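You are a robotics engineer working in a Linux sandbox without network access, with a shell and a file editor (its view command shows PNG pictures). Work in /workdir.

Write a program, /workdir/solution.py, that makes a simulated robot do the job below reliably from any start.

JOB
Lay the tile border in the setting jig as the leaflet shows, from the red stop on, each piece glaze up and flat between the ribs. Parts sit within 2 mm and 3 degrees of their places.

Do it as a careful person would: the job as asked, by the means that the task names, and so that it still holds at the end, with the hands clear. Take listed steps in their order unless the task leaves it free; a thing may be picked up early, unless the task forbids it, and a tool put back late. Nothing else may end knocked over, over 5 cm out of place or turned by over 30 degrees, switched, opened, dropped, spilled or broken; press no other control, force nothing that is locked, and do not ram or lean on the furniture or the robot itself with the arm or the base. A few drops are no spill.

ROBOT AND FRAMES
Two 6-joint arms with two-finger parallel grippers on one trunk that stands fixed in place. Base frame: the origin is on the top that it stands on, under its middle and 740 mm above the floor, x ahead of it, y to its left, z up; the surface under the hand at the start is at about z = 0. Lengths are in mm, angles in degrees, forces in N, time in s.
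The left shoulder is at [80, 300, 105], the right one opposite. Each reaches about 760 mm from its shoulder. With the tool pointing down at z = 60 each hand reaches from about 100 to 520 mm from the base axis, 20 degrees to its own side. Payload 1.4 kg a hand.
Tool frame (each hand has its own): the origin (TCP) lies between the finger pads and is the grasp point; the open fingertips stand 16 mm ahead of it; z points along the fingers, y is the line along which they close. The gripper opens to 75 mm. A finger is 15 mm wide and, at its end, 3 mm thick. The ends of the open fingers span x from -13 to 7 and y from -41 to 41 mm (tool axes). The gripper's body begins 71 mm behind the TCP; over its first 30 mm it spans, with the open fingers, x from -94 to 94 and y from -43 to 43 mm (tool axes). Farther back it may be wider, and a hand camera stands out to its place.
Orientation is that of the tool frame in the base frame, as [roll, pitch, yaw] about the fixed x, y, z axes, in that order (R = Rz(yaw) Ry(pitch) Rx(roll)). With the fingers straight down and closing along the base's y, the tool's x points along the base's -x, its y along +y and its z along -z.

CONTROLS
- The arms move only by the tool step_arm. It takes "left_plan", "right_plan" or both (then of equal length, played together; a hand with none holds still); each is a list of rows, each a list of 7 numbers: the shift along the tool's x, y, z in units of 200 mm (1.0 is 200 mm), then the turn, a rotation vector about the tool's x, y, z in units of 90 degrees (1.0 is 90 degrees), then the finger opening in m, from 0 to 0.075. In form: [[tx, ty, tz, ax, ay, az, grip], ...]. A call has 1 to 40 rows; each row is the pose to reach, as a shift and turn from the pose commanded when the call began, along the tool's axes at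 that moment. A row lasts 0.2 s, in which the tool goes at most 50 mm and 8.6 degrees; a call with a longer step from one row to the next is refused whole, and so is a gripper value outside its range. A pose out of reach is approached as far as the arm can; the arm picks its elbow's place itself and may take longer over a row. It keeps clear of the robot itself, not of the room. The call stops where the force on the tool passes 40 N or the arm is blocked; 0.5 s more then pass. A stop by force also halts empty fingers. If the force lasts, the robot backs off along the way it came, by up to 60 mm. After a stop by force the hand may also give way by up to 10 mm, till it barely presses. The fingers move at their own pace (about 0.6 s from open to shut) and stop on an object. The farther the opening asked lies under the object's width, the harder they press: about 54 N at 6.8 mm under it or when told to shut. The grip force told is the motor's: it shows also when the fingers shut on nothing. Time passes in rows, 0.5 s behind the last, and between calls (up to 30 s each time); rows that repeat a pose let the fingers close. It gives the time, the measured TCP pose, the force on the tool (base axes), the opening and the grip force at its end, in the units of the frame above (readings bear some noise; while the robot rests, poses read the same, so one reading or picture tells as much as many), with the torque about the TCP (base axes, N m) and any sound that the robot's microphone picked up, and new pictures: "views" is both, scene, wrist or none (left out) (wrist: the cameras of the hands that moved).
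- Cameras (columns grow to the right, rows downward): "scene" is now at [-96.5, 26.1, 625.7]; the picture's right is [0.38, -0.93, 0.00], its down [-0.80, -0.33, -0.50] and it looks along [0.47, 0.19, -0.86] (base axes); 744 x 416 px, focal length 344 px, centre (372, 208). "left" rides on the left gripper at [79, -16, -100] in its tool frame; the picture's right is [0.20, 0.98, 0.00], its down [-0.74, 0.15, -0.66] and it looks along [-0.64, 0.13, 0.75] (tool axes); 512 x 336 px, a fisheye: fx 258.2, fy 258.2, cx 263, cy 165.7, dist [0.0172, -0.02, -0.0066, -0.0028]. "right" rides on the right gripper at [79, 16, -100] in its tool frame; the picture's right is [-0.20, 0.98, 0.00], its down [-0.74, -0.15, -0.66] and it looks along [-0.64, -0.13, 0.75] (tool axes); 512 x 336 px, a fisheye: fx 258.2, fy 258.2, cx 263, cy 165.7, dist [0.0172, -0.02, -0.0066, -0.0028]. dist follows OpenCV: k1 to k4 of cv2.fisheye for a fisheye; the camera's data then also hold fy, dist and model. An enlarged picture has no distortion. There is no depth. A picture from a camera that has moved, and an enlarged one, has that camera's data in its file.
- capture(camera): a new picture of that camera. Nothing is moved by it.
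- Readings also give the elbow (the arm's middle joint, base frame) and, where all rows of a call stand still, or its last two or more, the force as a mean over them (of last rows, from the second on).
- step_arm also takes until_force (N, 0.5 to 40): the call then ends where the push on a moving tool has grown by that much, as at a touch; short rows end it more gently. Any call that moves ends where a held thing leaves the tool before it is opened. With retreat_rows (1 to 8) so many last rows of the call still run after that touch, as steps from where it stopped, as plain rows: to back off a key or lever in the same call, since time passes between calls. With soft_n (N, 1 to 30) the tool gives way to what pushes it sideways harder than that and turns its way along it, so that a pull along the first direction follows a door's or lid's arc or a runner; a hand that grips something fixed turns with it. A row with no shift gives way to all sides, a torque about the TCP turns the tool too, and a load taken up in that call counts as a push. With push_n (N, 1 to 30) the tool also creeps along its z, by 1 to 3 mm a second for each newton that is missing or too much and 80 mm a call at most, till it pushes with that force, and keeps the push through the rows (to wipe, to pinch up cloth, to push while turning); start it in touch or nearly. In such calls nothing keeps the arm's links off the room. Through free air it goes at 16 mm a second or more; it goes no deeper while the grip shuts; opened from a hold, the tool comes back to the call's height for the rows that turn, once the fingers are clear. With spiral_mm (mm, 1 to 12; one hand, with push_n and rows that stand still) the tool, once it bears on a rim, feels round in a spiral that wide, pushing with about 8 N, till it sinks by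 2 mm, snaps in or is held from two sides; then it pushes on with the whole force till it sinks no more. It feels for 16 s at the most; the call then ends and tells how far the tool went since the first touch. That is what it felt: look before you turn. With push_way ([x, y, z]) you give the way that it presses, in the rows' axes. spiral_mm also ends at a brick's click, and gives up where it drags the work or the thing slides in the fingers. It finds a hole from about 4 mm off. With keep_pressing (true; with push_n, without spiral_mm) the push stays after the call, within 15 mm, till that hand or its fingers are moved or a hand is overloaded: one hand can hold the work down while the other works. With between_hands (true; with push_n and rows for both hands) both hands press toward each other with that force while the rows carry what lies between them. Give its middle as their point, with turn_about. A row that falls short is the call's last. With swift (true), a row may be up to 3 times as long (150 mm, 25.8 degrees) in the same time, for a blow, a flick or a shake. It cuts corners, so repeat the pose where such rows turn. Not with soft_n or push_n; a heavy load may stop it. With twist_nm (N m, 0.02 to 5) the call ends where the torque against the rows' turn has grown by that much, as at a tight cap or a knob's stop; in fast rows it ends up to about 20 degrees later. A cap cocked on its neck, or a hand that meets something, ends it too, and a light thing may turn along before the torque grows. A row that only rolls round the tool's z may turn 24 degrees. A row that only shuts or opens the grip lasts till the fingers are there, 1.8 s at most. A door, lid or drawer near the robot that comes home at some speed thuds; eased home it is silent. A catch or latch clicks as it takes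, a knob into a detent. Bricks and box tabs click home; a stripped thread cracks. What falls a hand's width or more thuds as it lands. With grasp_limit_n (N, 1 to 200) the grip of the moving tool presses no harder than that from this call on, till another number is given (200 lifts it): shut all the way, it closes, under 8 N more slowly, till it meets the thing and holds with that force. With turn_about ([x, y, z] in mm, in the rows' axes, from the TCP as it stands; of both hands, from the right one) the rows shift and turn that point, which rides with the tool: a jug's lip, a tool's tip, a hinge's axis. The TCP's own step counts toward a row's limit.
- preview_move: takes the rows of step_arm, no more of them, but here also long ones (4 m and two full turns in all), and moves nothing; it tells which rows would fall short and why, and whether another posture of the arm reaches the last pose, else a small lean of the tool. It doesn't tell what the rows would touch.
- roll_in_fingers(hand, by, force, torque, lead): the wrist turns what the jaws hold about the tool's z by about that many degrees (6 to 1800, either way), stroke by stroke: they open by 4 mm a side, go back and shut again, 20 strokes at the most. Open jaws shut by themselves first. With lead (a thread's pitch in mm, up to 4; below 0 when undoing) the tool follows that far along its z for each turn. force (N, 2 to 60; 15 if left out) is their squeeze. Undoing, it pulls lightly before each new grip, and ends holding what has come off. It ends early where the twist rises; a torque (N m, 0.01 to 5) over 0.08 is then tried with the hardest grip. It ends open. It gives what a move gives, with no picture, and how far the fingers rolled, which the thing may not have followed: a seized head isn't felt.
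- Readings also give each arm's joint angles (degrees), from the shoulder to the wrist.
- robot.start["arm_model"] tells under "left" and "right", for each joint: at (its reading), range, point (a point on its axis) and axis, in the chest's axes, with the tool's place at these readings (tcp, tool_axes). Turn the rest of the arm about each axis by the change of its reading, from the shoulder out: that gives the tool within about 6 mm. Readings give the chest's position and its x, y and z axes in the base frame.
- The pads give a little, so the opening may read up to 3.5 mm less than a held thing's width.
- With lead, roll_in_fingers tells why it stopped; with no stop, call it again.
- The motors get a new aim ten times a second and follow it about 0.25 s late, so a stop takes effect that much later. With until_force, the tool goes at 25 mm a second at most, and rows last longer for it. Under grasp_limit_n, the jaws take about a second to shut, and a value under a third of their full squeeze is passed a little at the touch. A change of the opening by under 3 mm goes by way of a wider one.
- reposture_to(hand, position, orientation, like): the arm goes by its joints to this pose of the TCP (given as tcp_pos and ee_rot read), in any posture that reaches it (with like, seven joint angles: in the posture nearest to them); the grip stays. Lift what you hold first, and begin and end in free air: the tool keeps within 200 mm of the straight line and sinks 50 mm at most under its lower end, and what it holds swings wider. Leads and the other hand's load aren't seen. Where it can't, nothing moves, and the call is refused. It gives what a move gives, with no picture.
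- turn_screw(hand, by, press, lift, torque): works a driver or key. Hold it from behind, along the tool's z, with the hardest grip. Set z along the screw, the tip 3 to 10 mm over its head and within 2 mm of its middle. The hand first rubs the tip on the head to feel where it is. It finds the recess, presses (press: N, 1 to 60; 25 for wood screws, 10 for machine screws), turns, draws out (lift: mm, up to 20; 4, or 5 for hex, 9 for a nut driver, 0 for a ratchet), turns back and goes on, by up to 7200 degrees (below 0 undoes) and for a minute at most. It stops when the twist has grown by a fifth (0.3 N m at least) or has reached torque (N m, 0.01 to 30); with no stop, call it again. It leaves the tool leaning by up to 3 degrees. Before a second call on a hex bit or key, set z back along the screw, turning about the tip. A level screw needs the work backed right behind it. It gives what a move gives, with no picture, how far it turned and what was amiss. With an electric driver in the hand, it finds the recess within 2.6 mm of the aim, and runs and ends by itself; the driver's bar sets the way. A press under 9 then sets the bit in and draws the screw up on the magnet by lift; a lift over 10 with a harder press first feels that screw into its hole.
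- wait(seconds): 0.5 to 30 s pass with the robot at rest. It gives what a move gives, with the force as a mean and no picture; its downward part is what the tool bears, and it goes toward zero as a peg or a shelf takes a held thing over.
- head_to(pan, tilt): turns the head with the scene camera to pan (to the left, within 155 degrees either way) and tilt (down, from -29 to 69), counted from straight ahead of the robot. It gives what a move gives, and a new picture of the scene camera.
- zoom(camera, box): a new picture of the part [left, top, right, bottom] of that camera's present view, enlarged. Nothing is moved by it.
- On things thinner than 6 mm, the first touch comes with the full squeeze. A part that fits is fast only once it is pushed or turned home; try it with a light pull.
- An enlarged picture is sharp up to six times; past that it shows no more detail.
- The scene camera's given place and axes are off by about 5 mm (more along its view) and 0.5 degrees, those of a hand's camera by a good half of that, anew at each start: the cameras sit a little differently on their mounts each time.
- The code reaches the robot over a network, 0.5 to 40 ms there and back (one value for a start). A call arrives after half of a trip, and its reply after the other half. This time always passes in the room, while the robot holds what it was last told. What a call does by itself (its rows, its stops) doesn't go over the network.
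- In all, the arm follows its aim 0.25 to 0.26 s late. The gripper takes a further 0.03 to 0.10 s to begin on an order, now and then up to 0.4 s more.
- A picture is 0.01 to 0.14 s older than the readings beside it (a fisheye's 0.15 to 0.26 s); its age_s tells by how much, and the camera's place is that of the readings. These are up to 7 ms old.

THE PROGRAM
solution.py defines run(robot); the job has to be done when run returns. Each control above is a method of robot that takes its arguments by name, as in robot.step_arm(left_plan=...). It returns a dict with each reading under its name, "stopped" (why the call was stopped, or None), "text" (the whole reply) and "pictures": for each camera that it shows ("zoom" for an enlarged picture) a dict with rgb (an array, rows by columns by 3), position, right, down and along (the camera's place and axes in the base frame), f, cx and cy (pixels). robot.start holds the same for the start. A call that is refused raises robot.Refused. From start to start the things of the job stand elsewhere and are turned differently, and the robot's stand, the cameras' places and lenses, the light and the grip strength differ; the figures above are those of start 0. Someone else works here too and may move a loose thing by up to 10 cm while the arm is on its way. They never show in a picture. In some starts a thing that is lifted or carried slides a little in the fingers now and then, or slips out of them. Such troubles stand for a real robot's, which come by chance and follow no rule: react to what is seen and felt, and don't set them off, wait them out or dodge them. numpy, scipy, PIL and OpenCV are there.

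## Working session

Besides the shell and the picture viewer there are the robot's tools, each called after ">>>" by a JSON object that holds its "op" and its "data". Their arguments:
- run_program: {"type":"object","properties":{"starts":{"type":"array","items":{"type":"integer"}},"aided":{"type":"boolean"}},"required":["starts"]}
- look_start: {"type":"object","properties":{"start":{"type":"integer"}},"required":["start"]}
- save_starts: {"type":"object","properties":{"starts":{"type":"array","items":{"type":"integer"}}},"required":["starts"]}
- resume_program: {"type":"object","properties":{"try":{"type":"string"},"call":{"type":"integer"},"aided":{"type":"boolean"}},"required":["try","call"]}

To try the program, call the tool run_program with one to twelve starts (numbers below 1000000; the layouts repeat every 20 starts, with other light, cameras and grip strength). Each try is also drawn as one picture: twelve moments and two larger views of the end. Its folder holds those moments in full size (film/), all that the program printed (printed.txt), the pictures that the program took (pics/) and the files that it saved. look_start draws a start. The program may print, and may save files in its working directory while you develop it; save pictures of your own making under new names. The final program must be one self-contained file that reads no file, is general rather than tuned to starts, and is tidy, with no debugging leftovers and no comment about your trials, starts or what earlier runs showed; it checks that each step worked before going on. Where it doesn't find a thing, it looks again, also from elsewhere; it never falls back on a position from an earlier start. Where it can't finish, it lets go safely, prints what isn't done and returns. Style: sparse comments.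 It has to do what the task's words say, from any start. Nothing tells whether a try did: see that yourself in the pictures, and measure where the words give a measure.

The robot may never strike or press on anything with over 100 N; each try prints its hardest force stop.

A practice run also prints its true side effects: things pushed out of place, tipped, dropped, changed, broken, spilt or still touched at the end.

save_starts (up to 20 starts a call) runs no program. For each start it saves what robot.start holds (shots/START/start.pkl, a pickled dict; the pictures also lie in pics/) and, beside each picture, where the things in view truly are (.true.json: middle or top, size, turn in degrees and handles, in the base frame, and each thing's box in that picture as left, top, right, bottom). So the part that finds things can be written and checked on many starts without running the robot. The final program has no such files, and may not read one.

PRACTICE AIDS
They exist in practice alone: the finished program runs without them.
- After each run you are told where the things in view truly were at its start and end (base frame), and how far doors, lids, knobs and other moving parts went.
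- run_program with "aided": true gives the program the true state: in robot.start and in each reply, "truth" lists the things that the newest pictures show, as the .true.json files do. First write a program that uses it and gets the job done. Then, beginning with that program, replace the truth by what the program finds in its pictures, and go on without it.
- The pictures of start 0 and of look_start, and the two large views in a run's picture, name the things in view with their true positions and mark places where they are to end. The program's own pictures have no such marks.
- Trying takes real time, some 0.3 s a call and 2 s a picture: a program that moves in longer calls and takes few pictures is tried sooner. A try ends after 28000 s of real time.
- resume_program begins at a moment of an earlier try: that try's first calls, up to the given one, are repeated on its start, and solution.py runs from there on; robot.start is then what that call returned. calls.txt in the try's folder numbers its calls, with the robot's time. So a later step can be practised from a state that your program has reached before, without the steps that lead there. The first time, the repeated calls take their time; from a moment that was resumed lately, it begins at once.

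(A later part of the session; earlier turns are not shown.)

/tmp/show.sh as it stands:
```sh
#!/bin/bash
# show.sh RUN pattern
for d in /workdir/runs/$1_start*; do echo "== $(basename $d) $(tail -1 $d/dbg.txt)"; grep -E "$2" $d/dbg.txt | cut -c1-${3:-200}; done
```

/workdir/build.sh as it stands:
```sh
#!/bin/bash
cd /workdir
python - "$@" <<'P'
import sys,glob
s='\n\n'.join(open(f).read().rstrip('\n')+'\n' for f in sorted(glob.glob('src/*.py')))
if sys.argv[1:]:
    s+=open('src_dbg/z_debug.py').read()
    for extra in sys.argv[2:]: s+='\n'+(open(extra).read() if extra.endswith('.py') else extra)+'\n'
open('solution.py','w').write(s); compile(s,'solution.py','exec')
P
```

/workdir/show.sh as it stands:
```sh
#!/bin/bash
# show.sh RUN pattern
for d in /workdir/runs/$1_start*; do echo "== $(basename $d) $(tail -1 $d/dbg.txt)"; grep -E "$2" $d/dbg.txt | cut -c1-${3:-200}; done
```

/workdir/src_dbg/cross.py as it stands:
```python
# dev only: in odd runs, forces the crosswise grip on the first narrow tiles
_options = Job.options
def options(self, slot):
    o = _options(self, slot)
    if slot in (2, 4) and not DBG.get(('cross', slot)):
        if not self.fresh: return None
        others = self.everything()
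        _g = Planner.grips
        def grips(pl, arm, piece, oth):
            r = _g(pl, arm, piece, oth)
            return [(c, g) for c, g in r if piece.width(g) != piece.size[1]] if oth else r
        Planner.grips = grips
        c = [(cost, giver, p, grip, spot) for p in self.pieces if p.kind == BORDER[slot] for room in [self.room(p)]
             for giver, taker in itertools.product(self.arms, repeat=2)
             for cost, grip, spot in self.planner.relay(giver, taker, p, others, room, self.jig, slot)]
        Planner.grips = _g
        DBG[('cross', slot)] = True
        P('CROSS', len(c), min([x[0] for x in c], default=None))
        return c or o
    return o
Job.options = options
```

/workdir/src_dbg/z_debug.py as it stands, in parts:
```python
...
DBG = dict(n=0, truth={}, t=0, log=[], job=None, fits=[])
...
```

>>> {"op": "run_program", "data": {"starts": [57,41,43], "aided": true}}

```text
start 57: the program ran to its end; ended at 976 s after 573 calls; force stops 0; side effects: none; picture: runs/027_start57/film.png
truly, at the start (base frame, mm): setting jig middle [306.0, 195.0, 16.0], turned -2.0 degrees; blue narrow tile middle [204.0, 506.0, 10.0], turned -94.0 degrees; white square tile middle [302.0, 574.0, 10.0], turned -95.0 degrees; orange narrow tile middle [425.0, -50.0, 10.0], turned -88.0 degrees; green square tile middle [216.0, 605.0, 10.0], turned -92.0 degrees; orange narrow tile middle [393.0, 482.0, 10.0], turned -99.0 degrees; white square tile middle [225.0, -53.0, 10.0], turned -93.0 degrees; blue narrow tile middle [360.0, -32.0, 10.0], turned 40.0 degrees; green square tile middle [299.0, 499.0, 10.0], turned -98.0 degrees; black pencil liner middle [325.0, -127.0, 15.0], turned 0.0 degrees; black pencil liner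 middle [327.0, -277.0, 11.0], turned 5.0 degrees; grey tile tray middle [305.0, 549.0, 7.0], turned -97.0 degrees; grey trim tray middle [325.0, -115.0, 7.0], turned -90.0 degrees; grey square tile middle [405.0, 582.0, 10.0], turned -100.0 degrees; red t-shirt middle [620.0, -181.0, 34.0]; white narrow tile middle [291.0, -55.0, 10.0], turned 0.0 degrees
truly, at the end (base frame, mm): setting jig middle [306.0, 195.0, 16.0], turned -2.0 degrees; blue narrow tile middle [163.0, 201.0, 28.0], turned 178.0 degrees; white square tile middle [202.0, 199.0, 28.0], turned -92.0 degrees; orange narrow tile middle [241.0, 198.0, 28.0], turned -2.0 degrees; green square tile middle [436.0, 190.0, 28.0], turned 178.0 degrees; orange narrow tile middle [319.0, 195.0, 28.0], turned -2.0 degrees; white square tile middle [358.0, 193.0, 28.0], turned -2.0 degrees; blue narrow tile middle [397.0, 192.0, 28.0], turned 178.0 degrees; green square tile middle [280.0, 196.0, 28.0], turned -91.0 degrees; black pencil liner middle [304.0, 159.0, 33.0], turned -2.0 degrees; black pencil liner middle [307.0, 230.0, 33.0], turned -2.0 degrees
The border is laid.

start 41: the program ran to its end; ended at 993 s after 587 calls; force stops 0; side effects: none; picture: runs/027_start41/film.png
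truly, at the start (base frame, mm): setting jig middle [363.0, 100.0, 16.0], turned -2.0 degrees; blue narrow tile middle [275.0, 430.0, 10.0], turned -84.0 degrees; white square tile middle [365.0, 535.0, 10.0], turned -91.0 degrees; orange narrow tile middle [470.0, -67.0, 10.0], turned -81.0 degrees; green square tile middle [270.0, 530.0, 10.0], turned -82.0 degrees; orange narrow tile middle [467.0, 456.0, 10.0], turned -62.0 degrees; white square tile middle [271.0, -74.0, 10.0], turned 48.0 degrees; blue narrow tile middle [400.0, -76.0, 10.0], turned -79.0 degrees; green square tile middle [369.0, 440.0, 10.0], turned -88.0 degrees; black pencil liner middle [380.0, -156.0, 15.0], turned 7.0 degrees; black pencil liner middle [387.0, -210.0, 15.0], turned 7.0 degrees; grey trim tray middle [379.0, -144.0, 7.0], turned -83.0 degrees; white narrow tile middle [338.0, -89.0, 10.0], turned 7.0 degrees; grey tile tray middle [367.0, 490.0, 7.0], turned -87.0 degrees; red t-shirt middle [670.0, -231.0, 34.0]; grey square tile middle [460.0, 539.0, 10.0], turned -90.0 degrees
truly, at the end (base frame, mm): setting jig middle [363.0, 100.0, 16.0], turned -2.0 degrees; blue narrow tile middle [220.0, 104.0, 28.0], turned 178.0 degrees; white square tile middle [415.0, 98.0, 28.0], turned -92.0 degrees; orange narrow tile middle [376.0, 99.0, 28.0], turned -2.0 degrees; green square tile middle [337.0, 101.0, 28.0], turned 178.0 degrees; orange narrow tile middle [298.0, 102.0, 28.0], turned -2.0 degrees; white square tile middle [260.0, 104.0, 28.0], turned 88.0 degrees; blue narrow tile middle [454.0, 97.0, 28.0], turned -2.0 degrees; green square tile middle [493.0, 95.0, 28.0], turned -92.0 degrees; black pencil liner middle [361.0, 65.0, 33.0], turned -2.0 degrees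; black pencil liner middle [364.0, 136.0, 33.0], turned 178.0 degrees
The border is laid.

start 43: the program ran to its end; ended at 1137 s after 699 calls; force stops 0; side effects: none; picture: runs/027_start43/film.png
truly, at the start (base frame, mm): setting jig middle [370.0, 160.0, 16.0], turned -90.0 degrees; blue narrow tile middle [271.0, 496.0, 10.0], turned -99.0 degrees; white square tile middle [385.0, 574.0, 10.0], turned -106.0 degrees; orange narrow tile middle [459.0, -93.0, 10.0], turned -91.0 degrees; green square tile middle [292.0, 594.0, 10.0], turned -97.0 degrees; orange narrow tile middle [457.0, 456.0, 10.0], turned -104.0 degrees; white square tile middle [259.0, -86.0, 10.0], turned -96.0 degrees; blue narrow tile middle [389.0, -90.0, 10.0], turned -89.0 degrees; green square tile middle [373.0, 459.0, 10.0], turned 32.0 degrees; black pencil liner middle [355.0, -165.0, 15.0], turned -3.0 degrees; black pencil liner middle [352.0, -219.0, 15.0], turned -3.0 degrees; grey trim tray middle [356.0, -153.0, 7.0], turned -93.0 degrees; white narrow tile middle [325.0, -91.0, 10.0], turned -3.0 degrees; grey tile tray middle [375.0, 530.0, 7.0], turned -102.0 degrees; red t-shirt middle [670.0, -231.0, 34.0]; grey square tile middle [478.0, 554.0, 10.0], turned -105.0 degrees
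truly, at the end (base frame, mm): setting jig middle [370.0, 160.0, 16.0], turned -90.0 degrees; blue narrow tile middle [370.0, 303.0, 28.0], turned -90.0 degrees; white square tile middle [370.0, 263.0, 28.0], turned -90.0 degrees; orange narrow tile middle [370.0, 224.0, 28.0], turned 90.0 degrees; green square tile middle [370.0, 30.0, 28.0], turned 90.0 degrees; orange narrow tile middle [370.0, 147.0, 28.0], turned -90.0 degrees; white square tile middle [370.0, 108.0, 28.0], turned -90.0 degrees; blue narrow tile middle [370.0, 69.0, 28.0], turned -90.0 degrees; green square tile middle [370.0, 186.0, 28.0], turned 0.0 degrees; black pencil liner middle [406.0, 160.0, 33.0], turned 90.0 degrees; black pencil liner middle [335.0, 160.0, 33.0], turned 90.0 degrees
The border is laid.
```

```bash
cd /workdir; ./show.sh 027 'TROUBLE|CROSS|STOPPED|ODD|SLID|spin -?90.*relay' 170
```

```text
== 027_start41 [993] calls 587 looks 75 real 1278 cpu 45
[264] CROSS 100 16.622362180224645
[264] PICK call 136 left  orange narrow [465.69 450.05   4.  ] spin -90 tilt 8 relay [335. 260.]
[420] CROSS 50 19.301560464686197
[420] PICK call 233 right  orange narrow [465.89 -71.83   4.  ] spin -90 tilt 16 relay [140.   0.]
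== 027_start43 [1136] calls 699 looks 82 real 1492 cpu 48
[299] CROSS 50 17.326030349277982
[299] PICK call 186 right  orange narrow [443.9  -94.46   4.  ] spin -90 tilt 16 relay [140.  20.]
[474] CROSS 25 20.191130476202478
[474] PICK call 290 left  orange narrow [444.07 442.88   4.  ] spin -90 tilt 16 relay [170.  40.]
== 027_start57 [976] calls 573 looks 75 real 1299 cpu 70
[247] CROSS 75 18.088045382500496
[247] PICK call 137 right  orange narrow [420.49 -52.47   4.  ] spin -90 tilt 8 relay [125.  60.]
[439] CROSS 25 27.119211360565547
[439] PICK call 236 left  orange narrow [357.58 537.99   4.  ] spin -90 tilt 8 relay [200.  60.]
```

```bash
cd /workdir && ./build.sh && cp solution.py /tmp/clean_028.py && cp -r src /tmp/src_028 && grep -n -i -E 'truth|debug|open\(|pickle|start [0-9]' solution.py; wc solution.py
```

```text
 1709 10883 83884 solution.py
```

>>> {"op": "run_program", "data": {"starts": [1000,1001,1002,1003,1004,1005,1006,1007,1008,1009]}}

```text
start 1000: the program ran to its end; ended at 1360 s after 838 calls; force stops 0; side effects: none; picture: runs/028_start1000/film.png
truly, at the start (base frame, mm): setting jig middle [270.0, 210.0, 16.0], turned -90.0 degrees; blue narrow tile middle [176.0, 543.0, 10.0], turned 31.0 degrees; white square tile middle [271.0, 617.0, 10.0], turned -117.0 degrees; orange narrow tile middle [371.0, -56.0, 10.0], turned -89.0 degrees; green square tile middle [179.0, 635.0, 10.0], turned 26.0 degrees; orange narrow tile middle [366.0, 526.0, 10.0], turned -92.0 degrees; white square tile middle [171.0, -54.0, 10.0], turned -94.0 degrees; blue narrow tile middle [301.0, -54.0, 10.0], turned -87.0 degrees; green square tile middle [271.0, 531.0, 10.0], turned -91.0 degrees; black pencil liner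 middle [269.0, -131.0, 15.0], turned -1.0 degrees; black pencil liner middle [268.0, -185.0, 15.0], turned -1.0 degrees; tile border leaflet middle [590.0, 255.0, 133.0], turned -91.0 degrees; red t-shirt middle [570.0, -181.0, 34.0]; grey trim tray middle [270.0, -119.0, 7.0], turned -91.0 degrees; white narrow tile middle [237.0, -58.0, 10.0], turned -1.0 degrees; grey tile tray middle [271.0, 581.0, 7.0], turned -90.0 degrees
truly, at the end (base frame, mm): setting jig middle [270.0, 210.0, 16.0], turned -90.0 degrees; blue narrow tile middle [270.0, 352.0, 28.0], turned 90.0 degrees; white square tile middle [270.0, 313.0, 28.0], turned -180.0 degrees; orange narrow tile middle [270.0, 197.0, 28.0], turned -90.0 degrees; green square tile middle [270.0, 80.0, 28.0], turned 180.0 degrees; orange narrow tile middle [270.0, 274.0, 28.0], turned -90.0 degrees; white square tile middle [270.0, 158.0, 28.0], turned 180.0 degrees; blue narrow tile middle [270.0, 119.0, 28.0], turned -90.0 degrees; green square tile middle [270.0, 235.0, 28.0], turned 0.0 degrees; black pencil liner middle [235.0, 210.0, 33.0], turned 90.0 degrees; black pencil liner middle [306.0, 210.0, 33.0], turned 90.0 degrees
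Looking again: the green square is not in the fingers.
Looking again: the black liner is not in the fingers.
Looking again: the black liner is not where it was.
Looking again: the black liner is not where it was.
Looking again: the black liner is not where it was.
Looking again: the black liner is not where it was.
The border is laid.

start 1001: the program ran to its end; ended at 899 s after 526 calls; force stops 0; side effects: none; picture: runs/028_start1001/film.png
truly, at the start (base frame, mm): setting jig middle [363.0, 100.0, 16.0], turned -2.0 degrees; blue narrow tile middle [275.0, 430.0, 10.0], turned -84.0 degrees; white square tile middle [365.0, 535.0, 10.0], turned -91.0 degrees; orange narrow tile middle [470.0, -67.0, 10.0], turned -81.0 degrees; green square tile middle [270.0, 530.0, 10.0], turned -82.0 degrees; orange narrow tile middle [467.0, 456.0, 10.0], turned -62.0 degrees; white square tile middle [271.0, -74.0, 10.0], turned 48.0 degrees; blue narrow tile middle [400.0, -76.0, 10.0], turned -79.0 degrees; green square tile middle [369.0, 440.0, 10.0], turned -88.0 degrees; black pencil liner middle [380.0, -156.0, 15.0], turned 7.0 degrees; black pencil liner middle [387.0, -210.0, 15.0], turned 7.0 degrees; grey trim tray middle [379.0, -144.0, 7.0], turned -83.0 degrees; white narrow tile middle [338.0, -89.0, 10.0], turned 7.0 degrees; grey tile tray middle [367.0, 490.0, 7.0], turned -87.0 degrees; red t-shirt middle [670.0, -231.0, 34.0]; grey square tile middle [460.0, 539.0, 10.0], turned -90.0 degrees
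truly, at the end (base frame, mm): setting jig middle [363.0, 100.0, 16.0], turned -2.0 degrees; blue narrow tile middle [221.0, 105.0, 28.0], turned 178.0 degrees; white square tile middle [259.0, 103.0, 28.0], turned 178.0 degrees; orange narrow tile middle [376.0, 100.0, 28.0], turned 179.0 degrees; green square tile middle [337.0, 101.0, 28.0], turned 178.0 degrees; orange narrow tile middle [298.0, 103.0, 28.0], turned 178.0 degrees; white square tile middle [415.0, 98.0, 28.0], turned 88.0 degrees; blue narrow tile middle [454.0, 97.0, 28.0], turned -2.0 degrees; green square tile middle [492.0, 95.0, 28.0], turned -92.0 degrees; black pencil liner middle [362.0, 65.0, 33.0], turned -2.0 degrees; black pencil liner middle [364.0, 135.0, 33.0], turned 178.0 degrees
The border is laid.

start 1002: the program ran to its end; ended at 972 s after 590 calls; force stops 0; side effects: none; picture: runs/028_start1002/film.png
truly, at the start (base frame, mm): setting jig middle [323.0, 105.0, 16.0], turned 23.0 degrees; blue narrow tile middle [228.0, 469.0, 10.0], turned -89.0 degrees; white square tile middle [327.0, 566.0, 10.0], turned -96.0 degrees; orange narrow tile middle [412.0, -97.0, 10.0], turned -7.0 degrees; green square tile middle [244.0, 585.0, 10.0], turned -145.0 degrees; orange narrow tile middle [437.0, 462.0, 10.0], turned 115.0 degrees; white square tile middle [216.0, -95.0, 10.0], turned -97.0 degrees; blue narrow tile middle [346.0, -101.0, 10.0], turned -90.0 degrees; green square tile middle [306.0, 492.0, 10.0], turned 38.0 degrees; black pencil liner middle [311.0, -176.0, 15.0], turned -4.0 degrees; black pencil liner middle [307.0, -230.0, 15.0], turned -4.0 degrees; grey trim tray middle [312.0, -164.0, 7.0], turned -94.0 degrees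; grey tile tray middle [325.0, 521.0, 7.0], turned -92.0 degrees; red t-shirt middle [620.0, -231.0, 34.0]; white narrow tile middle [282.0, -102.0, 10.0], turned -4.0 degrees; grey square tile middle [422.0, 563.0, 10.0], turned -95.0 degrees
truly, at the end (base frame, mm): setting jig middle [323.0, 105.0, 16.0], turned 23.0 degrees; blue narrow tile middle [192.0, 49.0, 28.0], turned 23.0 degrees; white square tile middle [228.0, 64.0, 28.0], turned 113.0 degrees; orange narrow tile middle [335.0, 110.0, 28.0], turned 23.0 degrees; green square tile middle [442.0, 156.0, 28.0], turned -157.0 degrees; orange narrow tile middle [264.0, 79.0, 28.0], turned -157.0 degrees; white square tile middle [371.0, 126.0, 28.0], turned 23.0 degrees; blue narrow tile middle [407.0, 140.0, 28.0], turned 23.0 degrees; green square tile middle [299.0, 95.0, 28.0], turned -67.0 degrees; black pencil liner middle [337.0, 72.0, 33.0], turned 23.0 degrees; black pencil liner middle [309.0, 138.0, 33.0], turned 23.0 degrees
Looking again: the green square is not where it was.
The border is laid.

start 1003: the program ran to its end; ended at 1047 s after 617 calls; force stops 0; side effects: none; picture: runs/028_start1003/film.png
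truly, at the start (base frame, mm): setting jig middle [370.0, 160.0, 16.0], turned -90.0 degrees; blue narrow tile middle [271.0, 496.0, 10.0], turned -99.0 degrees; white square tile middle [385.0, 574.0, 10.0], turned -106.0 degrees; orange narrow tile middle [459.0, -93.0, 10.0], turned -91.0 degrees; green square tile middle [292.0, 594.0, 10.0], turned -97.0 degrees; orange narrow tile middle [457.0, 456.0, 10.0], turned -104.0 degrees; white square tile middle [259.0, -86.0, 10.0], turned -96.0 degrees; blue narrow tile middle [389.0, -90.0, 10.0], turned -89.0 degrees; green square tile middle [373.0, 459.0, 10.0], turned 32.0 degrees; black pencil liner middle [355.0, -165.0, 15.0], turned -3.0 degrees; black pencil liner middle [352.0, -219.0, 15.0], turned -3.0 degrees; grey trim tray middle [356.0, -153.0, 7.0], turned -93.0 degrees; white narrow tile middle [325.0, -91.0, 10.0], turned -3.0 degrees; grey tile tray middle [375.0, 530.0, 7.0], turned -102.0 degrees; red t-shirt middle [670.0, -231.0, 34.0]; grey square tile middle [478.0, 554.0, 10.0], turned -105.0 degrees
truly, at the end (base frame, mm): setting jig middle [370.0, 160.0, 16.0], turned -90.0 degrees; blue narrow tile middle [370.0, 302.0, 28.0], turned -90.0 degrees; white square tile middle [370.0, 264.0, 28.0], turned -90.0 degrees; orange narrow tile middle [370.0, 147.0, 28.0], turned 90.0 degrees; green square tile middle [370.0, 30.0, 28.0], turned 90.0 degrees; orange narrow tile middle [370.0, 224.0, 28.0], turned -90.0 degrees; white square tile middle [370.0, 108.0, 28.0], turned -90.0 degrees; blue narrow tile middle [370.0, 69.0, 28.0], turned -90.0 degrees; green square tile middle [370.0, 185.0, 28.0], turned 0.0 degrees; black pencil liner middle [406.0, 160.0, 33.0], turned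 90.0 degrees; black pencil liner middle [335.0, 160.0, 33.0], turned 90.0 degrees
The border is laid.

start 1004: the program ran to its end; ended at 799 s after 499 calls; force stops 0; side effects: none; picture: runs/028_start1004/film.png
truly, at the start (base frame, mm): setting jig middle [320.0, 210.0, 16.0], turned -90.0 degrees; blue narrow tile middle [210.0, 495.0, 10.0], turned -78.0 degrees; white square tile middle [289.0, 608.0, 10.0], turned -85.0 degrees; orange narrow tile middle [404.0, -51.0, 10.0], turned -87.0 degrees; green square tile middle [195.0, 593.0, 10.0], turned -76.0 degrees; orange narrow tile middle [398.0, 524.0, 10.0], turned -83.0 degrees; white square tile middle [209.0, -77.0, 10.0], turned 110.0 degrees; blue narrow tile middle [334.0, -52.0, 10.0], turned -85.0 degrees; green square tile middle [304.0, 514.0, 10.0], turned -82.0 degrees; black pencil liner middle [306.0, -130.0, 15.0], turned 1.0 degrees; black pencil liner middle [307.0, -184.0, 15.0], turned 1.0 degrees; tile border leaflet middle [606.0, 227.0, 133.0], turned -85.0 degrees; grey trim tray middle [305.0, -118.0, 7.0], turned -89.0 degrees; red t-shirt middle [620.0, -181.0, 34.0]; white narrow tile middle [270.0, -59.0, 10.0], turned 1.0 degrees; grey tile tray middle [296.0, 563.0, 7.0], turned -81.0 degrees
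truly, at the end (base frame, mm): setting jig middle [320.0, 210.0, 16.0], turned -90.0 degrees; blue narrow tile middle [320.0, 353.0, 28.0], turned -90.0 degrees; white square tile middle [320.0, 313.0, 28.0], turned 0.0 degrees; orange narrow tile middle [320.0, 197.0, 28.0], turned -90.0 degrees; green square tile middle [321.0, 236.0, 28.0], turned 0.0 degrees; orange narrow tile middle [320.0, 275.0, 28.0], turned -89.0 degrees; white square tile middle [320.0, 158.0, 28.0], turned 0.0 degrees; blue narrow tile middle [320.0, 119.0, 28.0], turned -90.0 degrees; green square tile middle [320.0, 80.0, 28.0], turned 90.0 degrees; black pencil liner middle [284.0, 210.0, 33.0], turned 90.0 degrees; black pencil liner middle [355.0, 210.0, 33.0], turned 90.0 degrees
The border is laid.

start 1005: the program ran to its end; ended at 853 s after 505 calls; force stops 0; side effects: none; picture: runs/028_start1005/film.png
truly, at the start (base frame, mm): setting jig middle [326.0, 185.0, 16.0], turned 44.0 degrees; blue narrow tile middle [212.0, 486.0, 10.0], turned -86.0 degrees; white square tile middle [313.0, 610.0, 10.0], turned -179.0 degrees; orange narrow tile middle [425.0, -50.0, 10.0], turned -88.0 degrees; green square tile middle [210.0, 586.0, 10.0], turned -84.0 degrees; orange narrow tile middle [408.0, 481.0, 10.0], turned -170.0 degrees; white square tile middle [225.0, -53.0, 10.0], turned -93.0 degrees; blue narrow tile middle [355.0, -50.0, 10.0], turned -86.0 degrees; green square tile middle [307.0, 493.0, 10.0], turned -90.0 degrees; black pencil liner middle [325.0, -127.0, 15.0], turned 0.0 degrees; black pencil liner middle [340.0, -309.0, 11.0], turned -158.0 degrees; grey tile tray middle [306.0, 543.0, 7.0], turned -89.0 degrees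; grey trim tray middle [325.0, -115.0, 7.0], turned -90.0 degrees; grey square tile middle [400.0, 590.0, 10.0], turned -92.0 degrees; red t-shirt middle [620.0, -181.0, 34.0]; white narrow tile middle [291.0, -55.0, 10.0], turned 0.0 degrees
truly, at the end (base frame, mm): setting jig middle [326.0, 185.0, 16.0], turned 44.0 degrees; blue narrow tile middle [224.0, 86.0, 28.0], turned 44.0 degrees; white square tile middle [364.0, 221.0, 28.0], turned 134.0 degrees; orange narrow tile middle [336.0, 194.0, 28.0], turned 44.0 degrees; green square tile middle [419.0, 275.0, 28.0], turned -136.0 degrees; orange narrow tile middle [280.0, 140.0, 28.0], turned 44.0 degrees; white square tile middle [252.0, 114.0, 28.0], turned 134.0 degrees; blue narrow tile middle [392.0, 248.0, 28.0], turned 44.0 degrees; green square tile middle [308.0, 167.0, 28.0], turned 44.0 degrees; black pencil liner middle [351.0, 160.0, 33.0], turned 44.0 degrees; black pencil liner middle [301.0, 210.0, 33.0], turned 44.0 degrees
The border is laid.

start 1006: the program ran to its end; ended at 734 s after 472 calls; force stops 0; side effects: none; picture: runs/028_start1006/film.png
truly, at the start (base frame, mm): setting jig middle [370.0, -280.0, 16.0], turned 167.0 degrees; blue narrow tile middle [249.0, 36.0, 10.0], turned -90.0 degrees; white square tile middle [333.0, 156.0, 10.0], turned 49.0 degrees; orange narrow tile middle [449.0, -476.0, 10.0], turned 20.0 degrees; green square tile middle [254.0, 136.0, 10.0], turned -88.0 degrees; orange narrow tile middle [424.0, 23.0, 10.0], turned 33.0 degrees; white square tile middle [260.0, -493.0, 10.0], turned -88.0 degrees; blue narrow tile middle [389.0, -477.0, 10.0], turned -81.0 degrees; green square tile middle [334.0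, 31.0, 10.0], turned 0.0 degrees; black pencil liner middle [367.0, -557.0, 15.0], turned 5.0 degrees; black pencil liner middle [372.0, -611.0, 15.0], turned 5.0 degrees; grey square tile middle [443.0, 127.0, 10.0], turned -96.0 degrees; white narrow tile middle [326.0, -489.0, 10.0], turned 5.0 degrees; grey trim tray middle [366.0, -545.0, 7.0], turned -85.0 degrees; grey tile tray middle [346.0, 86.0, 7.0], turned -93.0 degrees; yellow t-shirt middle [660.0, 151.0, 34.0]
truly, at the end (base frame, mm): setting jig middle [370.0, -280.0, 16.0], turned 167.0 degrees; blue narrow tile middle [509.0, -311.0, 28.0], turned 167.0 degrees; white square tile middle [319.0, -269.0, 28.0], turned -13.0 degrees; orange narrow tile middle [433.0, -294.0, 28.0], turned -13.0 degrees; green square tile middle [395.0, -286.0, 28.0], turned 77.0 degrees; orange narrow tile middle [357.0, -277.0, 28.0], turned -12.0 degrees; white square tile middle [471.0, -303.0, 28.0], turned -13.0 degrees; blue narrow tile middle [281.0, -260.0, 28.0], turned -13.0 degrees; green square tile middle [243.0, -252.0, 28.0], turned -103.0 degrees; black pencil liner middle [378.0, -245.0, 33.0], turned -13.0 degrees; black pencil liner middle [362.0, -315.0, 33.0], turned -13.0 degrees
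Looking again: the green square is not where it was.
The border is laid.

start 1007: the program ran to its end; ended at 842 s after 520 calls; force stops 0; side effects: none; picture: runs/028_start1007/film.png
truly, at the start (base frame, mm): setting jig middle [320.0, 210.0, 16.0], turned -90.0 degrees; blue narrow tile middle [239.0, 530.0, 10.0], turned 95.0 degrees; white square tile middle [331.0, 631.0, 10.0], turned -21.0 degrees; orange narrow tile middle [433.0, -23.0, 10.0], turned -47.0 degrees; green square tile middle [248.0, 624.0, 10.0], turned -85.0 degrees; orange narrow tile middle [438.0, 523.0, 10.0], turned -92.0 degrees; white square tile middle [229.0, -50.0, 10.0], turned -91.0 degrees; blue narrow tile middle [359.0, -44.0, 10.0], turned -84.0 degrees; green square tile middle [343.0, 528.0, 10.0], turned -91.0 degrees; black pencil liner middle [331.0, -121.0, 15.0], turned 2.0 degrees; black pencil liner middle [289.0, -305.0, 11.0], turned 14.0 degrees; grey trim tray middle [331.0, -109.0, 7.0], turned -88.0 degrees; tile border leaflet middle [620.0, 200.0, 133.0], turned -93.0 degrees; red t-shirt middle [620.0, -181.0, 34.0]; white narrow tile middle [295.0, -50.0, 10.0], turned 2.0 degrees; grey tile tray middle [343.0, 578.0, 7.0], turned -90.0 degrees
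truly, at the end (base frame, mm): setting jig middle [320.0, 210.0, 16.0], turned -90.0 degrees; blue narrow tile middle [320.0, 352.0, 28.0], turned 90.0 degrees; white square tile middle [320.0, 158.0, 28.0], turned 90.0 degrees; orange narrow tile middle [320.0, 197.0, 28.0], turned -90.0 degrees; green square tile middle [320.0, 80.0, 28.0], turned -180.0 degrees; orange narrow tile middle [320.0, 274.0, 28.0], turned -90.0 degrees; white square tile middle [320.0, 313.0, 28.0], turned 0.0 degrees; blue narrow tile middle [320.0, 119.0, 28.0], turned -90.0 degrees; green square tile middle [320.0, 236.0, 28.0], turned -90.0 degrees; black pencil liner middle [285.0, 210.0, 33.0], turned 90.0 degrees; black pencil liner middle [356.0, 210.0, 33.0], turned 90.0 degrees
The border is laid.

start 1008: the program ran to its end; ended at 1014 s after 611 calls; force stops 0; side effects: none; picture: runs/028_start1008/film.png
truly, at the start (base frame, mm): setting jig middle [381.0, 171.0, 16.0], turned 105.0 degrees; blue narrow tile middle [281.0, 472.0, 10.0], turned -86.0 degrees; white square tile middle [371.0, 562.0, 10.0], turned 21.0 degrees; orange narrow tile middle [497.0, -82.0, 10.0], turned -91.0 degrees; green square tile middle [279.0, 572.0, 10.0], turned -84.0 degrees; orange narrow tile middle [471.0, 475.0, 10.0], turned -91.0 degrees; white square tile middle [278.0, -89.0, 10.0], turned -91.0 degrees; blue narrow tile middle [394.0, -79.0, 10.0], turned 18.0 degrees; green square tile middle [376.0, 478.0, 10.0], turned -90.0 degrees; black pencil liner middle [380.0, -160.0, 15.0], turned 2.0 degrees; black pencil liner middle [382.0, -214.0, 15.0], turned 2.0 degrees; grey trim tray middle [380.0, -148.0, 7.0], turned -88.0 degrees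; grey tile tray middle [375.0, 528.0, 7.0], turned -89.0 degrees; white narrow tile middle [344.0, -89.0, 10.0], turned 2.0 degrees; red t-shirt middle [670.0, -231.0, 34.0]; grey square tile middle [469.0, 575.0, 10.0], turned -92.0 degrees
truly, at the end (base frame, mm): setting jig middle [381.0, 171.0, 16.0], turned 105.0 degrees; blue narrow tile middle [418.0, 34.0, 28.0], turned 105.0 degrees; white square tile middle [408.0, 71.0, 28.0], turned -74.0 degrees; orange narrow tile middle [378.0, 184.0, 28.0], turned -75.0 degrees; green square tile middle [387.0, 146.0, 28.0], turned 105.0 degrees; orange narrow tile middle [398.0, 109.0, 28.0], turned -75.0 degrees; white square tile middle [367.0, 221.0, 28.0], turned -74.0 degrees; blue narrow tile middle [358.0, 259.0, 28.0], turned 105.0 degrees; green square tile middle [348.0, 296.0, 28.0], turned 105.0 degrees; black pencil liner middle [347.0, 162.0, 33.0], turned 105.0 degrees; black pencil liner middle [415.0, 181.0, 33.0], turned 105.0 degrees
The border is laid.

start 1009: the program ran to its end; ended at 995 s after 586 calls; force stops 0; side effects: none; picture: runs/028_start1009/film.png
truly, at the start (base frame, mm): setting jig middle [382.0, 190.0, 16.0], turned 28.0 degrees; blue narrow tile middle [279.0, 502.0, 10.0], turned -88.0 degrees; white square tile middle [397.0, 615.0, 10.0], turned 70.0 degrees; orange narrow tile middle [475.0, -46.0, 10.0], turned -88.0 degrees; green square tile middle [282.0, 602.0, 10.0], turned -86.0 degrees; orange narrow tile middle [472.0, 481.0, 10.0], turned -68.0 degrees; white square tile middle [275.0, -49.0, 10.0], turned -93.0 degrees; blue narrow tile middle [405.0, -46.0, 10.0], turned -86.0 degrees; green square tile middle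 [374.0, 504.0, 10.0], turned -92.0 degrees; black pencil liner middle [375.0, -123.0, 15.0], turned 0.0 degrees; black pencil liner middle [375.0, -177.0, 15.0], turned 0.0 degrees; grey tile tray middle [376.0, 554.0, 7.0], turned -91.0 degrees; grey trim tray middle [375.0, -111.0, 7.0], turned -90.0 degrees; white narrow tile middle [341.0, -51.0, 10.0], turned 0.0 degrees; grey square tile middle [472.0, 597.0, 10.0], turned -94.0 degrees; red t-shirt middle [670.0, -181.0, 34.0]
truly, at the end (base frame, mm): setting jig middle [382.0, 190.0, 16.0], turned 28.0 degrees; blue narrow tile middle [257.0, 122.0, 28.0], turned 28.0 degrees; white square tile middle [428.0, 214.0, 28.0], turned 28.0 degrees; orange narrow tile middle [393.0, 197.0, 28.0], turned 29.0 degrees; green square tile middle [497.0, 252.0, 28.0], turned -151.0 degrees; orange narrow tile middle [325.0, 160.0, 28.0], turned 29.0 degrees; white square tile middle [291.0, 141.0, 28.0], turned 119.0 degrees; blue narrow tile middle [462.0, 234.0, 28.0], turned 28.0 degrees; green square tile middle [359.0, 177.0, 28.0], turned -152.0 degrees; black pencil liner middle [365.0, 221.0, 33.0], turned -152.0 degrees; black pencil liner middle [399.0, 159.0, 33.0], turned -152.0 degrees
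The border is laid.
```

```bash
cd /workdir; mkdir -p keep && cp solution.py keep/clean_028.py; ls runs/028_start1000 runs/028_start1000/film; ls runs/028_start1000/pics | wc -l; du -sh runs; df -h /workdir | tail -1
```

```text
runs/028_start1000:
calls.txt
film
film.png
pics
printed.txt
solution.py

runs/028_start1000/film:
00_0s.png
01_50s.png
02_107s.png
03_223s.png
04_344s.png
05_502s.png
06_651s.png
07_729s.png
08_835s.png
09_1037s.png
10_1177s.png
11_1360s.png
278
1.9G	runs
/dev/vda        252G  4.1G   78G   5% /
```

View /workdir/runs/028_start1000/film.png

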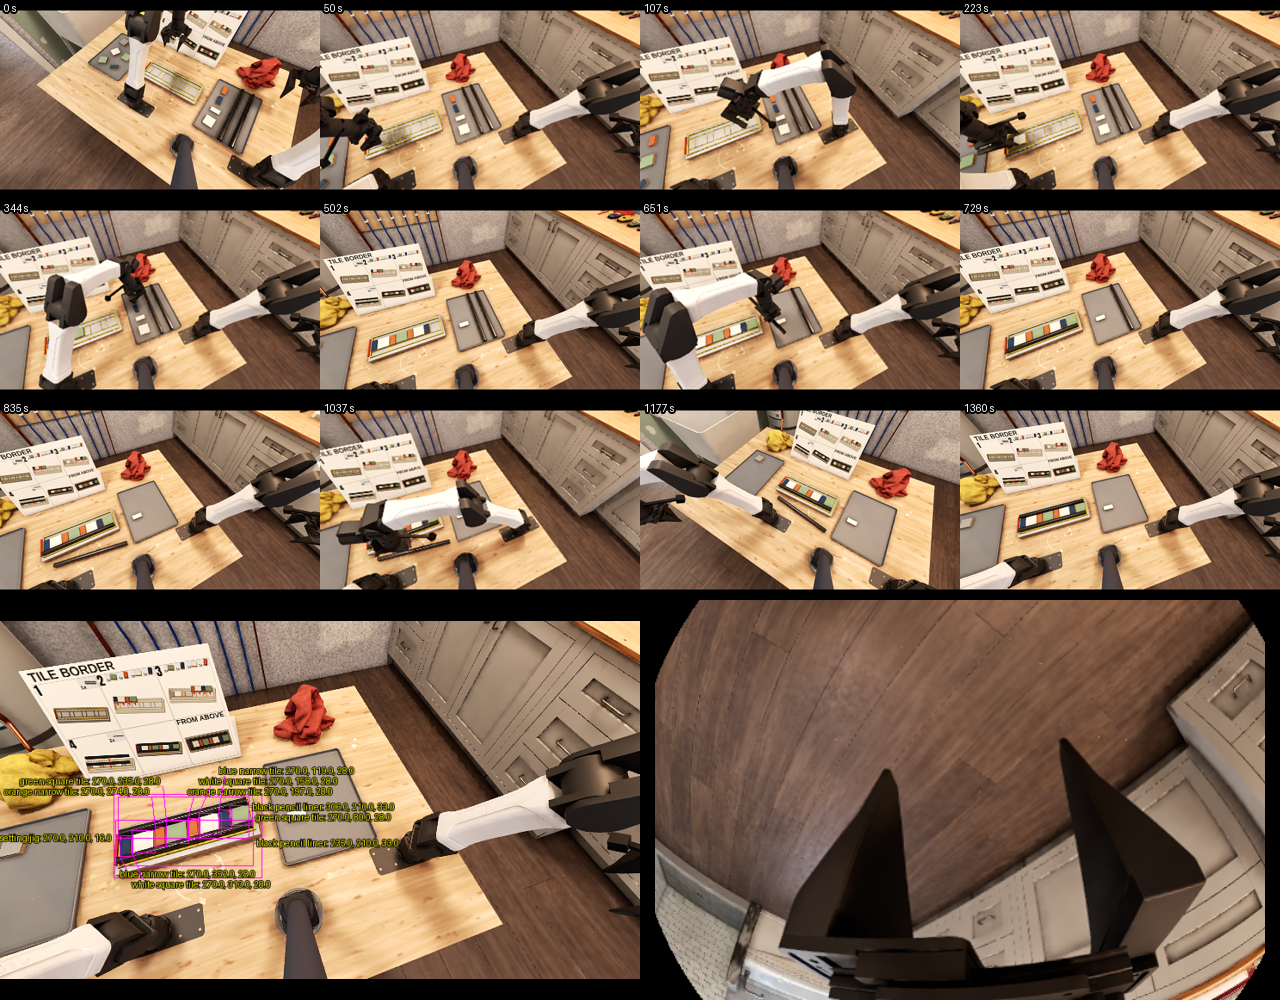

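```bash
cd /workdir && cat runs/028_start1000/printed.txt | head -20; ls runs/028_start1000/pics | grep png | tail -62 | tr '\n' ' '; grep -n -E 'head_to' runs/028_start1000/calls.txt | cut -c1-100 | tail -22; tail -3 runs/028_start1000/calls.txt | cut -c1-200; cat mont.py
```

```text
Looking again: the green square is not in the fingers.
Looking again: the black liner is not in the fingers.
Looking again: the black liner is not where it was.
Looking again: the black liner is not where it was.
Looking again: the black liner is not where it was.
Looking again: the black liner is not where it was.
The border is laid.
395_zoom.png 399_zoom.png 402_zoom.png 425_scene.png 426_zoom.png 427_zoom.png 428_scene.png 429_zoom.png 430_zoom.png 431_zoom.png 435_zoom.png 452_zoom.png 455_zoom.png 472_zoom.png 500_scene.png 501_zoom.png 502_zoom.png 503_scene.png 504_zoom.png 505_zoom.png 506_zoom.png 509_zoom.png 511_zoom.png 544_zoom.png 558_scene.png 559_zoom.png 560_zoom.png 561_scene.png 562_zoom.png 563_zoom.png 564_zoom.png 569_zoom.png 641_zoom.png 655_scene.png 656_zoom.png 657_zoom.png 658_scene.png 659_zoom.png 660_zoom.png 661_zoom.png 666_zoom.png 740_zoom.png 753_scene.png 754_zoom.png 755_zoom.png 756_scene.png 757_zoom.png 758_zoom.png 759_zoom.png 763_zoom.png 776_scene.png 777_zoom.png 778_zoom.png 779_scene.png 780_zoom.png 781_zoom.png 782_zoom.png 787_zoom.png 824_zoom.png 841_zoom.png 845_zoom.png 865_zoom.png 7:7 18.3 s head_to
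10:10 19.9 s head_to
312:312 500.0 s head_to
315:315 501.6 s head_to
382:382 616.1 s head_to
385:385 617.7 s head_to
454:454 727.0 s head_to
457:457 728.7 s head_to
510:510 833.1 s head_to
513:513 834.8 s head_to
604:604 982.7 s head_to
607:607 984.3 s head_to
700:700 1134.8 s head_to
703:703 1136.5 s head_to
723:723 1177.1 s head_to
726:726 1178.7 s head_to
836 1353.3 s step_arm
837 1358.0 s step_arm
838 1359.9 s step_arm
import sys
from PIL import Image
def mont(files,cols,out,scale=1):
    ims=[Image.open(f) if isinstance(f,str) else Image.fromarray(f) for f in files]
    ims=[i.resize((int(i.width*scale),int(i.height*scale)),Image.LANCZOS) if scale!=1 else i for i in ims]
    w=max(i.width for i in ims);h=max(i.height for i in ims)
    W=Image.new('RGB',(w*cols,h*((len(ims)+cols-1)//cols)))
    for k,i in enumerate(ims): W.paste(i,((k%cols)*w,(k//cols)*h))
    W.save(out)
if __name__=='__main__': mont(sys.argv[4:],int(sys.argv[2]),sys.argv[1],float(sys.argv[3]))
```

```bash
cd /workdir/runs/028_start1000/pics && python /workdir/mont.py /tmp/m.png 4 0.6 562_zoom.png 569_zoom.png 641_zoom.png 657_zoom.png 666_zoom.png 740_zoom.png 755_zoom.png 763_zoom.png 778_zoom.png 787_zoom.png 824_zoom.png; sed -n '516,610p' ../calls.txt | awk '{printf "%s:%s:%s ", $1,$2,substr($4,1,4)}'
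```

```text
516:834.8:zoom 517:843.8:step 518:848.3:step 519:852.8:step 520:854.0:step 521:854.0:zoom 522:855.6:step 523:856.7:step 524:857.9:step 525:859.0:step 526:860.2:step 527:861.3:step 528:862.4:step 529:863.5:step 530:864.7:step 531:865.8:step 532:866.9:step 533:868.0:step 534:869.1:step 535:870.3:step 536:871.4:step 537:872.5:step 538:873.6:step 539:874.8:step 540:875.9:step 541:877.0:step 542:878.1:step 543:880.2:step 544:881.6:step 545:882.7:step 546:883.9:step 547:885.0:step 548:886.2:step 549:887.3:step 550:888.4:step 551:889.5:step 552:890.6:step 553:891.8:step 554:892.9:step 555:894.0:step 556:895.1:step 557:896.3:step 558:897.4:step 559:898.5:step 560:899.6:step 561:900.7:step 562:901.9:step 563:903.0:step 564:904.1:step 565:905.4:step 566:907.0:step 567:908.7:step 568:909.8:step 569:910.9:step 570:912.8:step 571:914.8:step 572:915.9:step 573:917.0:step 574:918.1:step 575:919.2:step 576:921.9:step 577:923.0:step 578:924.5:step 579:925.6:step 580:926.8:step 581:928.1:step 582:929.8:step 583:931.5:step 584:936.1:step 585:940.8:step 586:945.4:step 587:946.7:step 588:951.2:step 589:955.7:step 590:958.1:step 591:958.1:zoom 592:959.5:step 593:960.6:step 594:961.8:step 595:963.0:step 596:964.1:step 597:965.2:step 598:966.3:step 599:967.6:step 600:969.8:step 601:974.4:step 602:978.9:step 603:981.1:step 604:982.7:head 605:982.7:zoom 606:982.7:zoom 607:984.3:head 608:984.3:zoom 609:984.3:zoom 610:984.4:zoom 
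```

View /tmp/m.png

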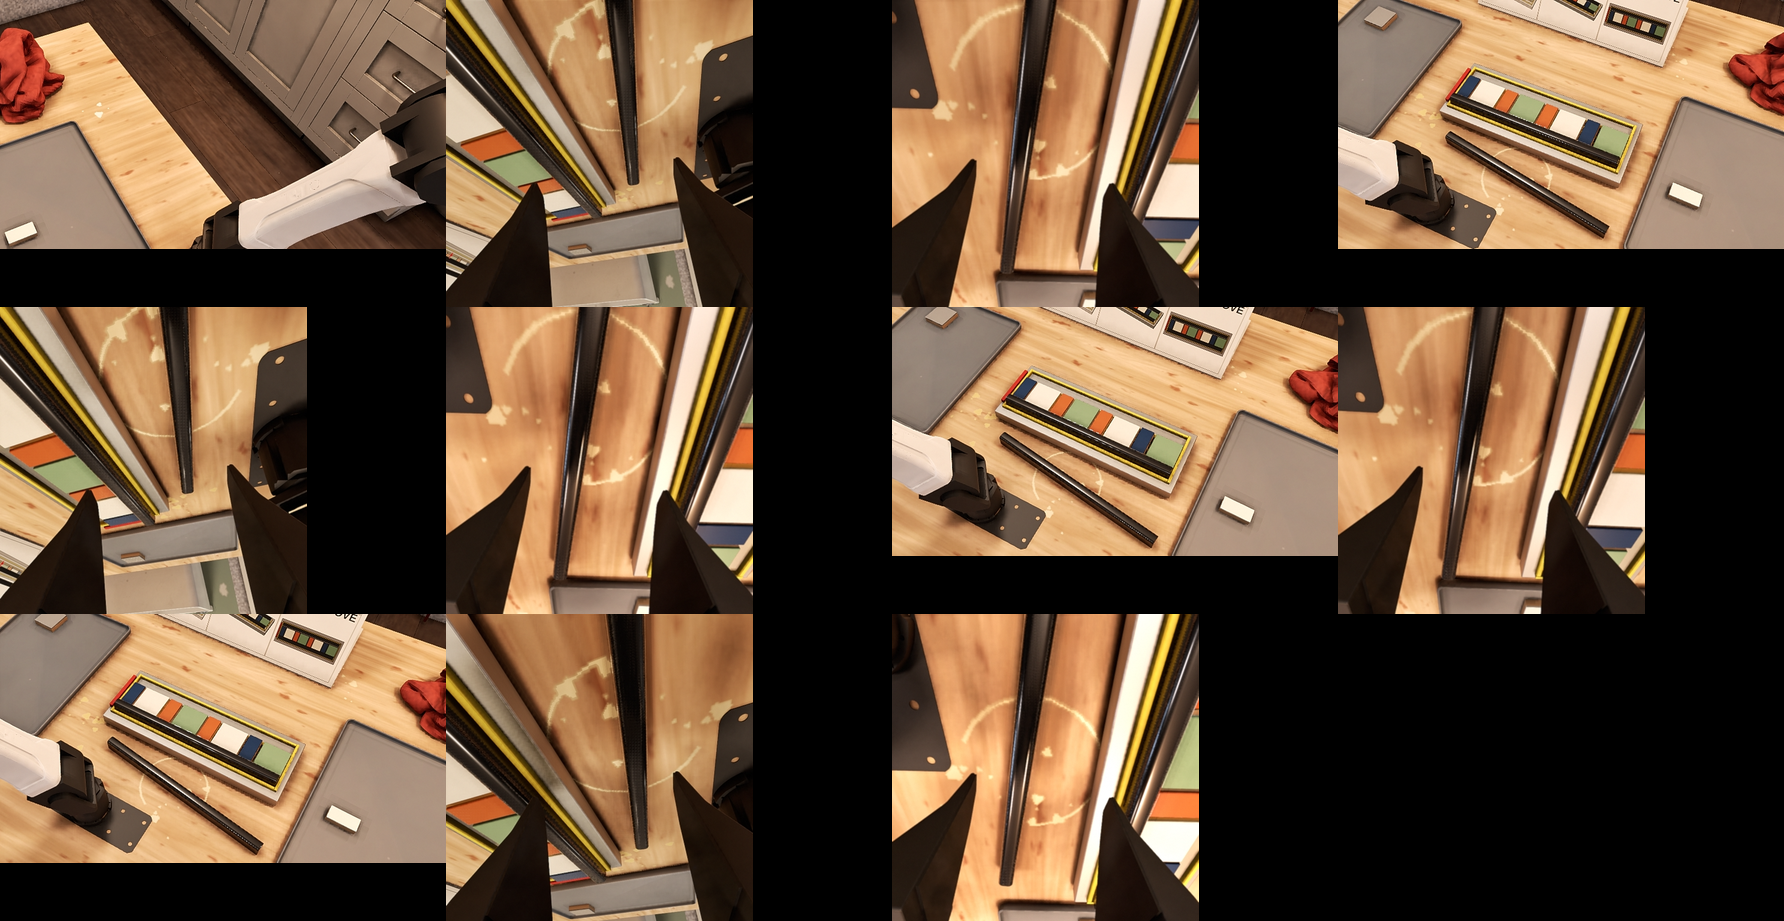

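```bash
cd /workdir && for d in runs/025_* runs/026_*; do n=$(grep -c Looking $d/printed.txt 2>/dev/null); [ "$n" != 0 ] && echo "$d: $(grep Looking $d/printed.txt | sed 's/Looking again: //' | tr '\n' ' ')"; done
cat > src_dbg/keeplog.py <<'P'
# dev only: saves the views of liner_shift
_ls2 = liner_shift
def liner_shift(v, p):
    r = _ls2(v, p); pickle.dump((v.rgb.astype('uint8'), v.f, v.centre, v.pose, p, r, DBG['truth']), open(f'ls{v.num:03d}.pkl', 'wb')); return r
P
./build.sh dbg src_dbg/keeplog.py
```

```text
runs/025_start21: the white square is not in the fingers. the black liner is not in the fingers. 
runs/025_start31: the orange narrow is not where it was. 
runs/026_start25: the blue narrow does not go into its place. 
runs/026_start32: the blue narrow is not where it was. the blue narrow is not where it was. 
runs/026_start37: the fingers met something beside the white square. 
runs/026_start53: the blue narrow is not where it was. 
runs/026_start57: the blue narrow is not where it was. no blue narrow is in sight and in reach. no blue narrow is in sight and in reach. no blue narrow is in sight and in reach. no blue narrow is in sight and in reach. no blue narrow is in sight and in reach. no blue narrow is in sight and in reach. no blue narrow is in sight and in reach. no blue narrow is in sight and in reach. 
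```

>>> {"op": "run_program", "data": {"starts": [1000], "aided": true}}

```text
start 1000: the program ran to its end; ended at 1324 s after 846 calls; force stops 0; side effects: none; picture: runs/029_start1000/film.png
truly, at the start (base frame, mm): setting jig middle [270.0, 210.0, 16.0], turned -90.0 degrees; blue narrow tile middle [176.0, 543.0, 10.0], turned 31.0 degrees; white square tile middle [271.0, 617.0, 10.0], turned -117.0 degrees; orange narrow tile middle [371.0, -56.0, 10.0], turned -89.0 degrees; green square tile middle [179.0, 635.0, 10.0], turned 26.0 degrees; orange narrow tile middle [366.0, 526.0, 10.0], turned -92.0 degrees; white square tile middle [171.0, -54.0, 10.0], turned -94.0 degrees; blue narrow tile middle [301.0, -54.0, 10.0], turned -87.0 degrees; green square tile middle [271.0, 531.0, 10.0], turned -91.0 degrees; black pencil liner middle [269.0, -131.0, 15.0], turned -1.0 degrees; black pencil liner middle [268.0, -185.0, 15.0], turned -1.0 degrees; tile border leaflet middle [590.0, 255.0, 133.0], turned -91.0 degrees; red t-shirt middle [570.0, -181.0, 34.0]; grey trim tray middle [270.0, -119.0, 7.0], turned -91.0 degrees; white narrow tile middle [237.0, -58.0, 10.0], turned -1.0 degrees; grey tile tray middle [271.0, 581.0, 7.0], turned -90.0 degrees
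truly, at the end (base frame, mm): setting jig middle [270.0, 210.0, 16.0], turned -90.0 degrees; blue narrow tile middle [270.0, 352.0, 28.0], turned 90.0 degrees; white square tile middle [270.0, 313.0, 28.0], turned 180.0 degrees; orange narrow tile middle [270.0, 197.0, 28.0], turned -90.0 degrees; green square tile middle [270.0, 80.0, 28.0], turned 180.0 degrees; orange narrow tile middle [270.0, 274.0, 28.0], turned -90.0 degrees; white square tile middle [270.0, 158.0, 28.0], turned -180.0 degrees; blue narrow tile middle [270.0, 119.0, 28.0], turned -90.0 degrees; green square tile middle [270.0, 235.0, 28.0], turned -90.0 degrees; black pencil liner middle [235.0, 210.0, 33.0], turned 90.0 degrees; black pencil liner middle [306.0, 210.0, 33.0], turned 90.0 degrees
Looking again: the green square does not go into its place.
Looking again: the black liner is not where it was.
Looking again: the black liner is not where it was.
The border is laid.
```

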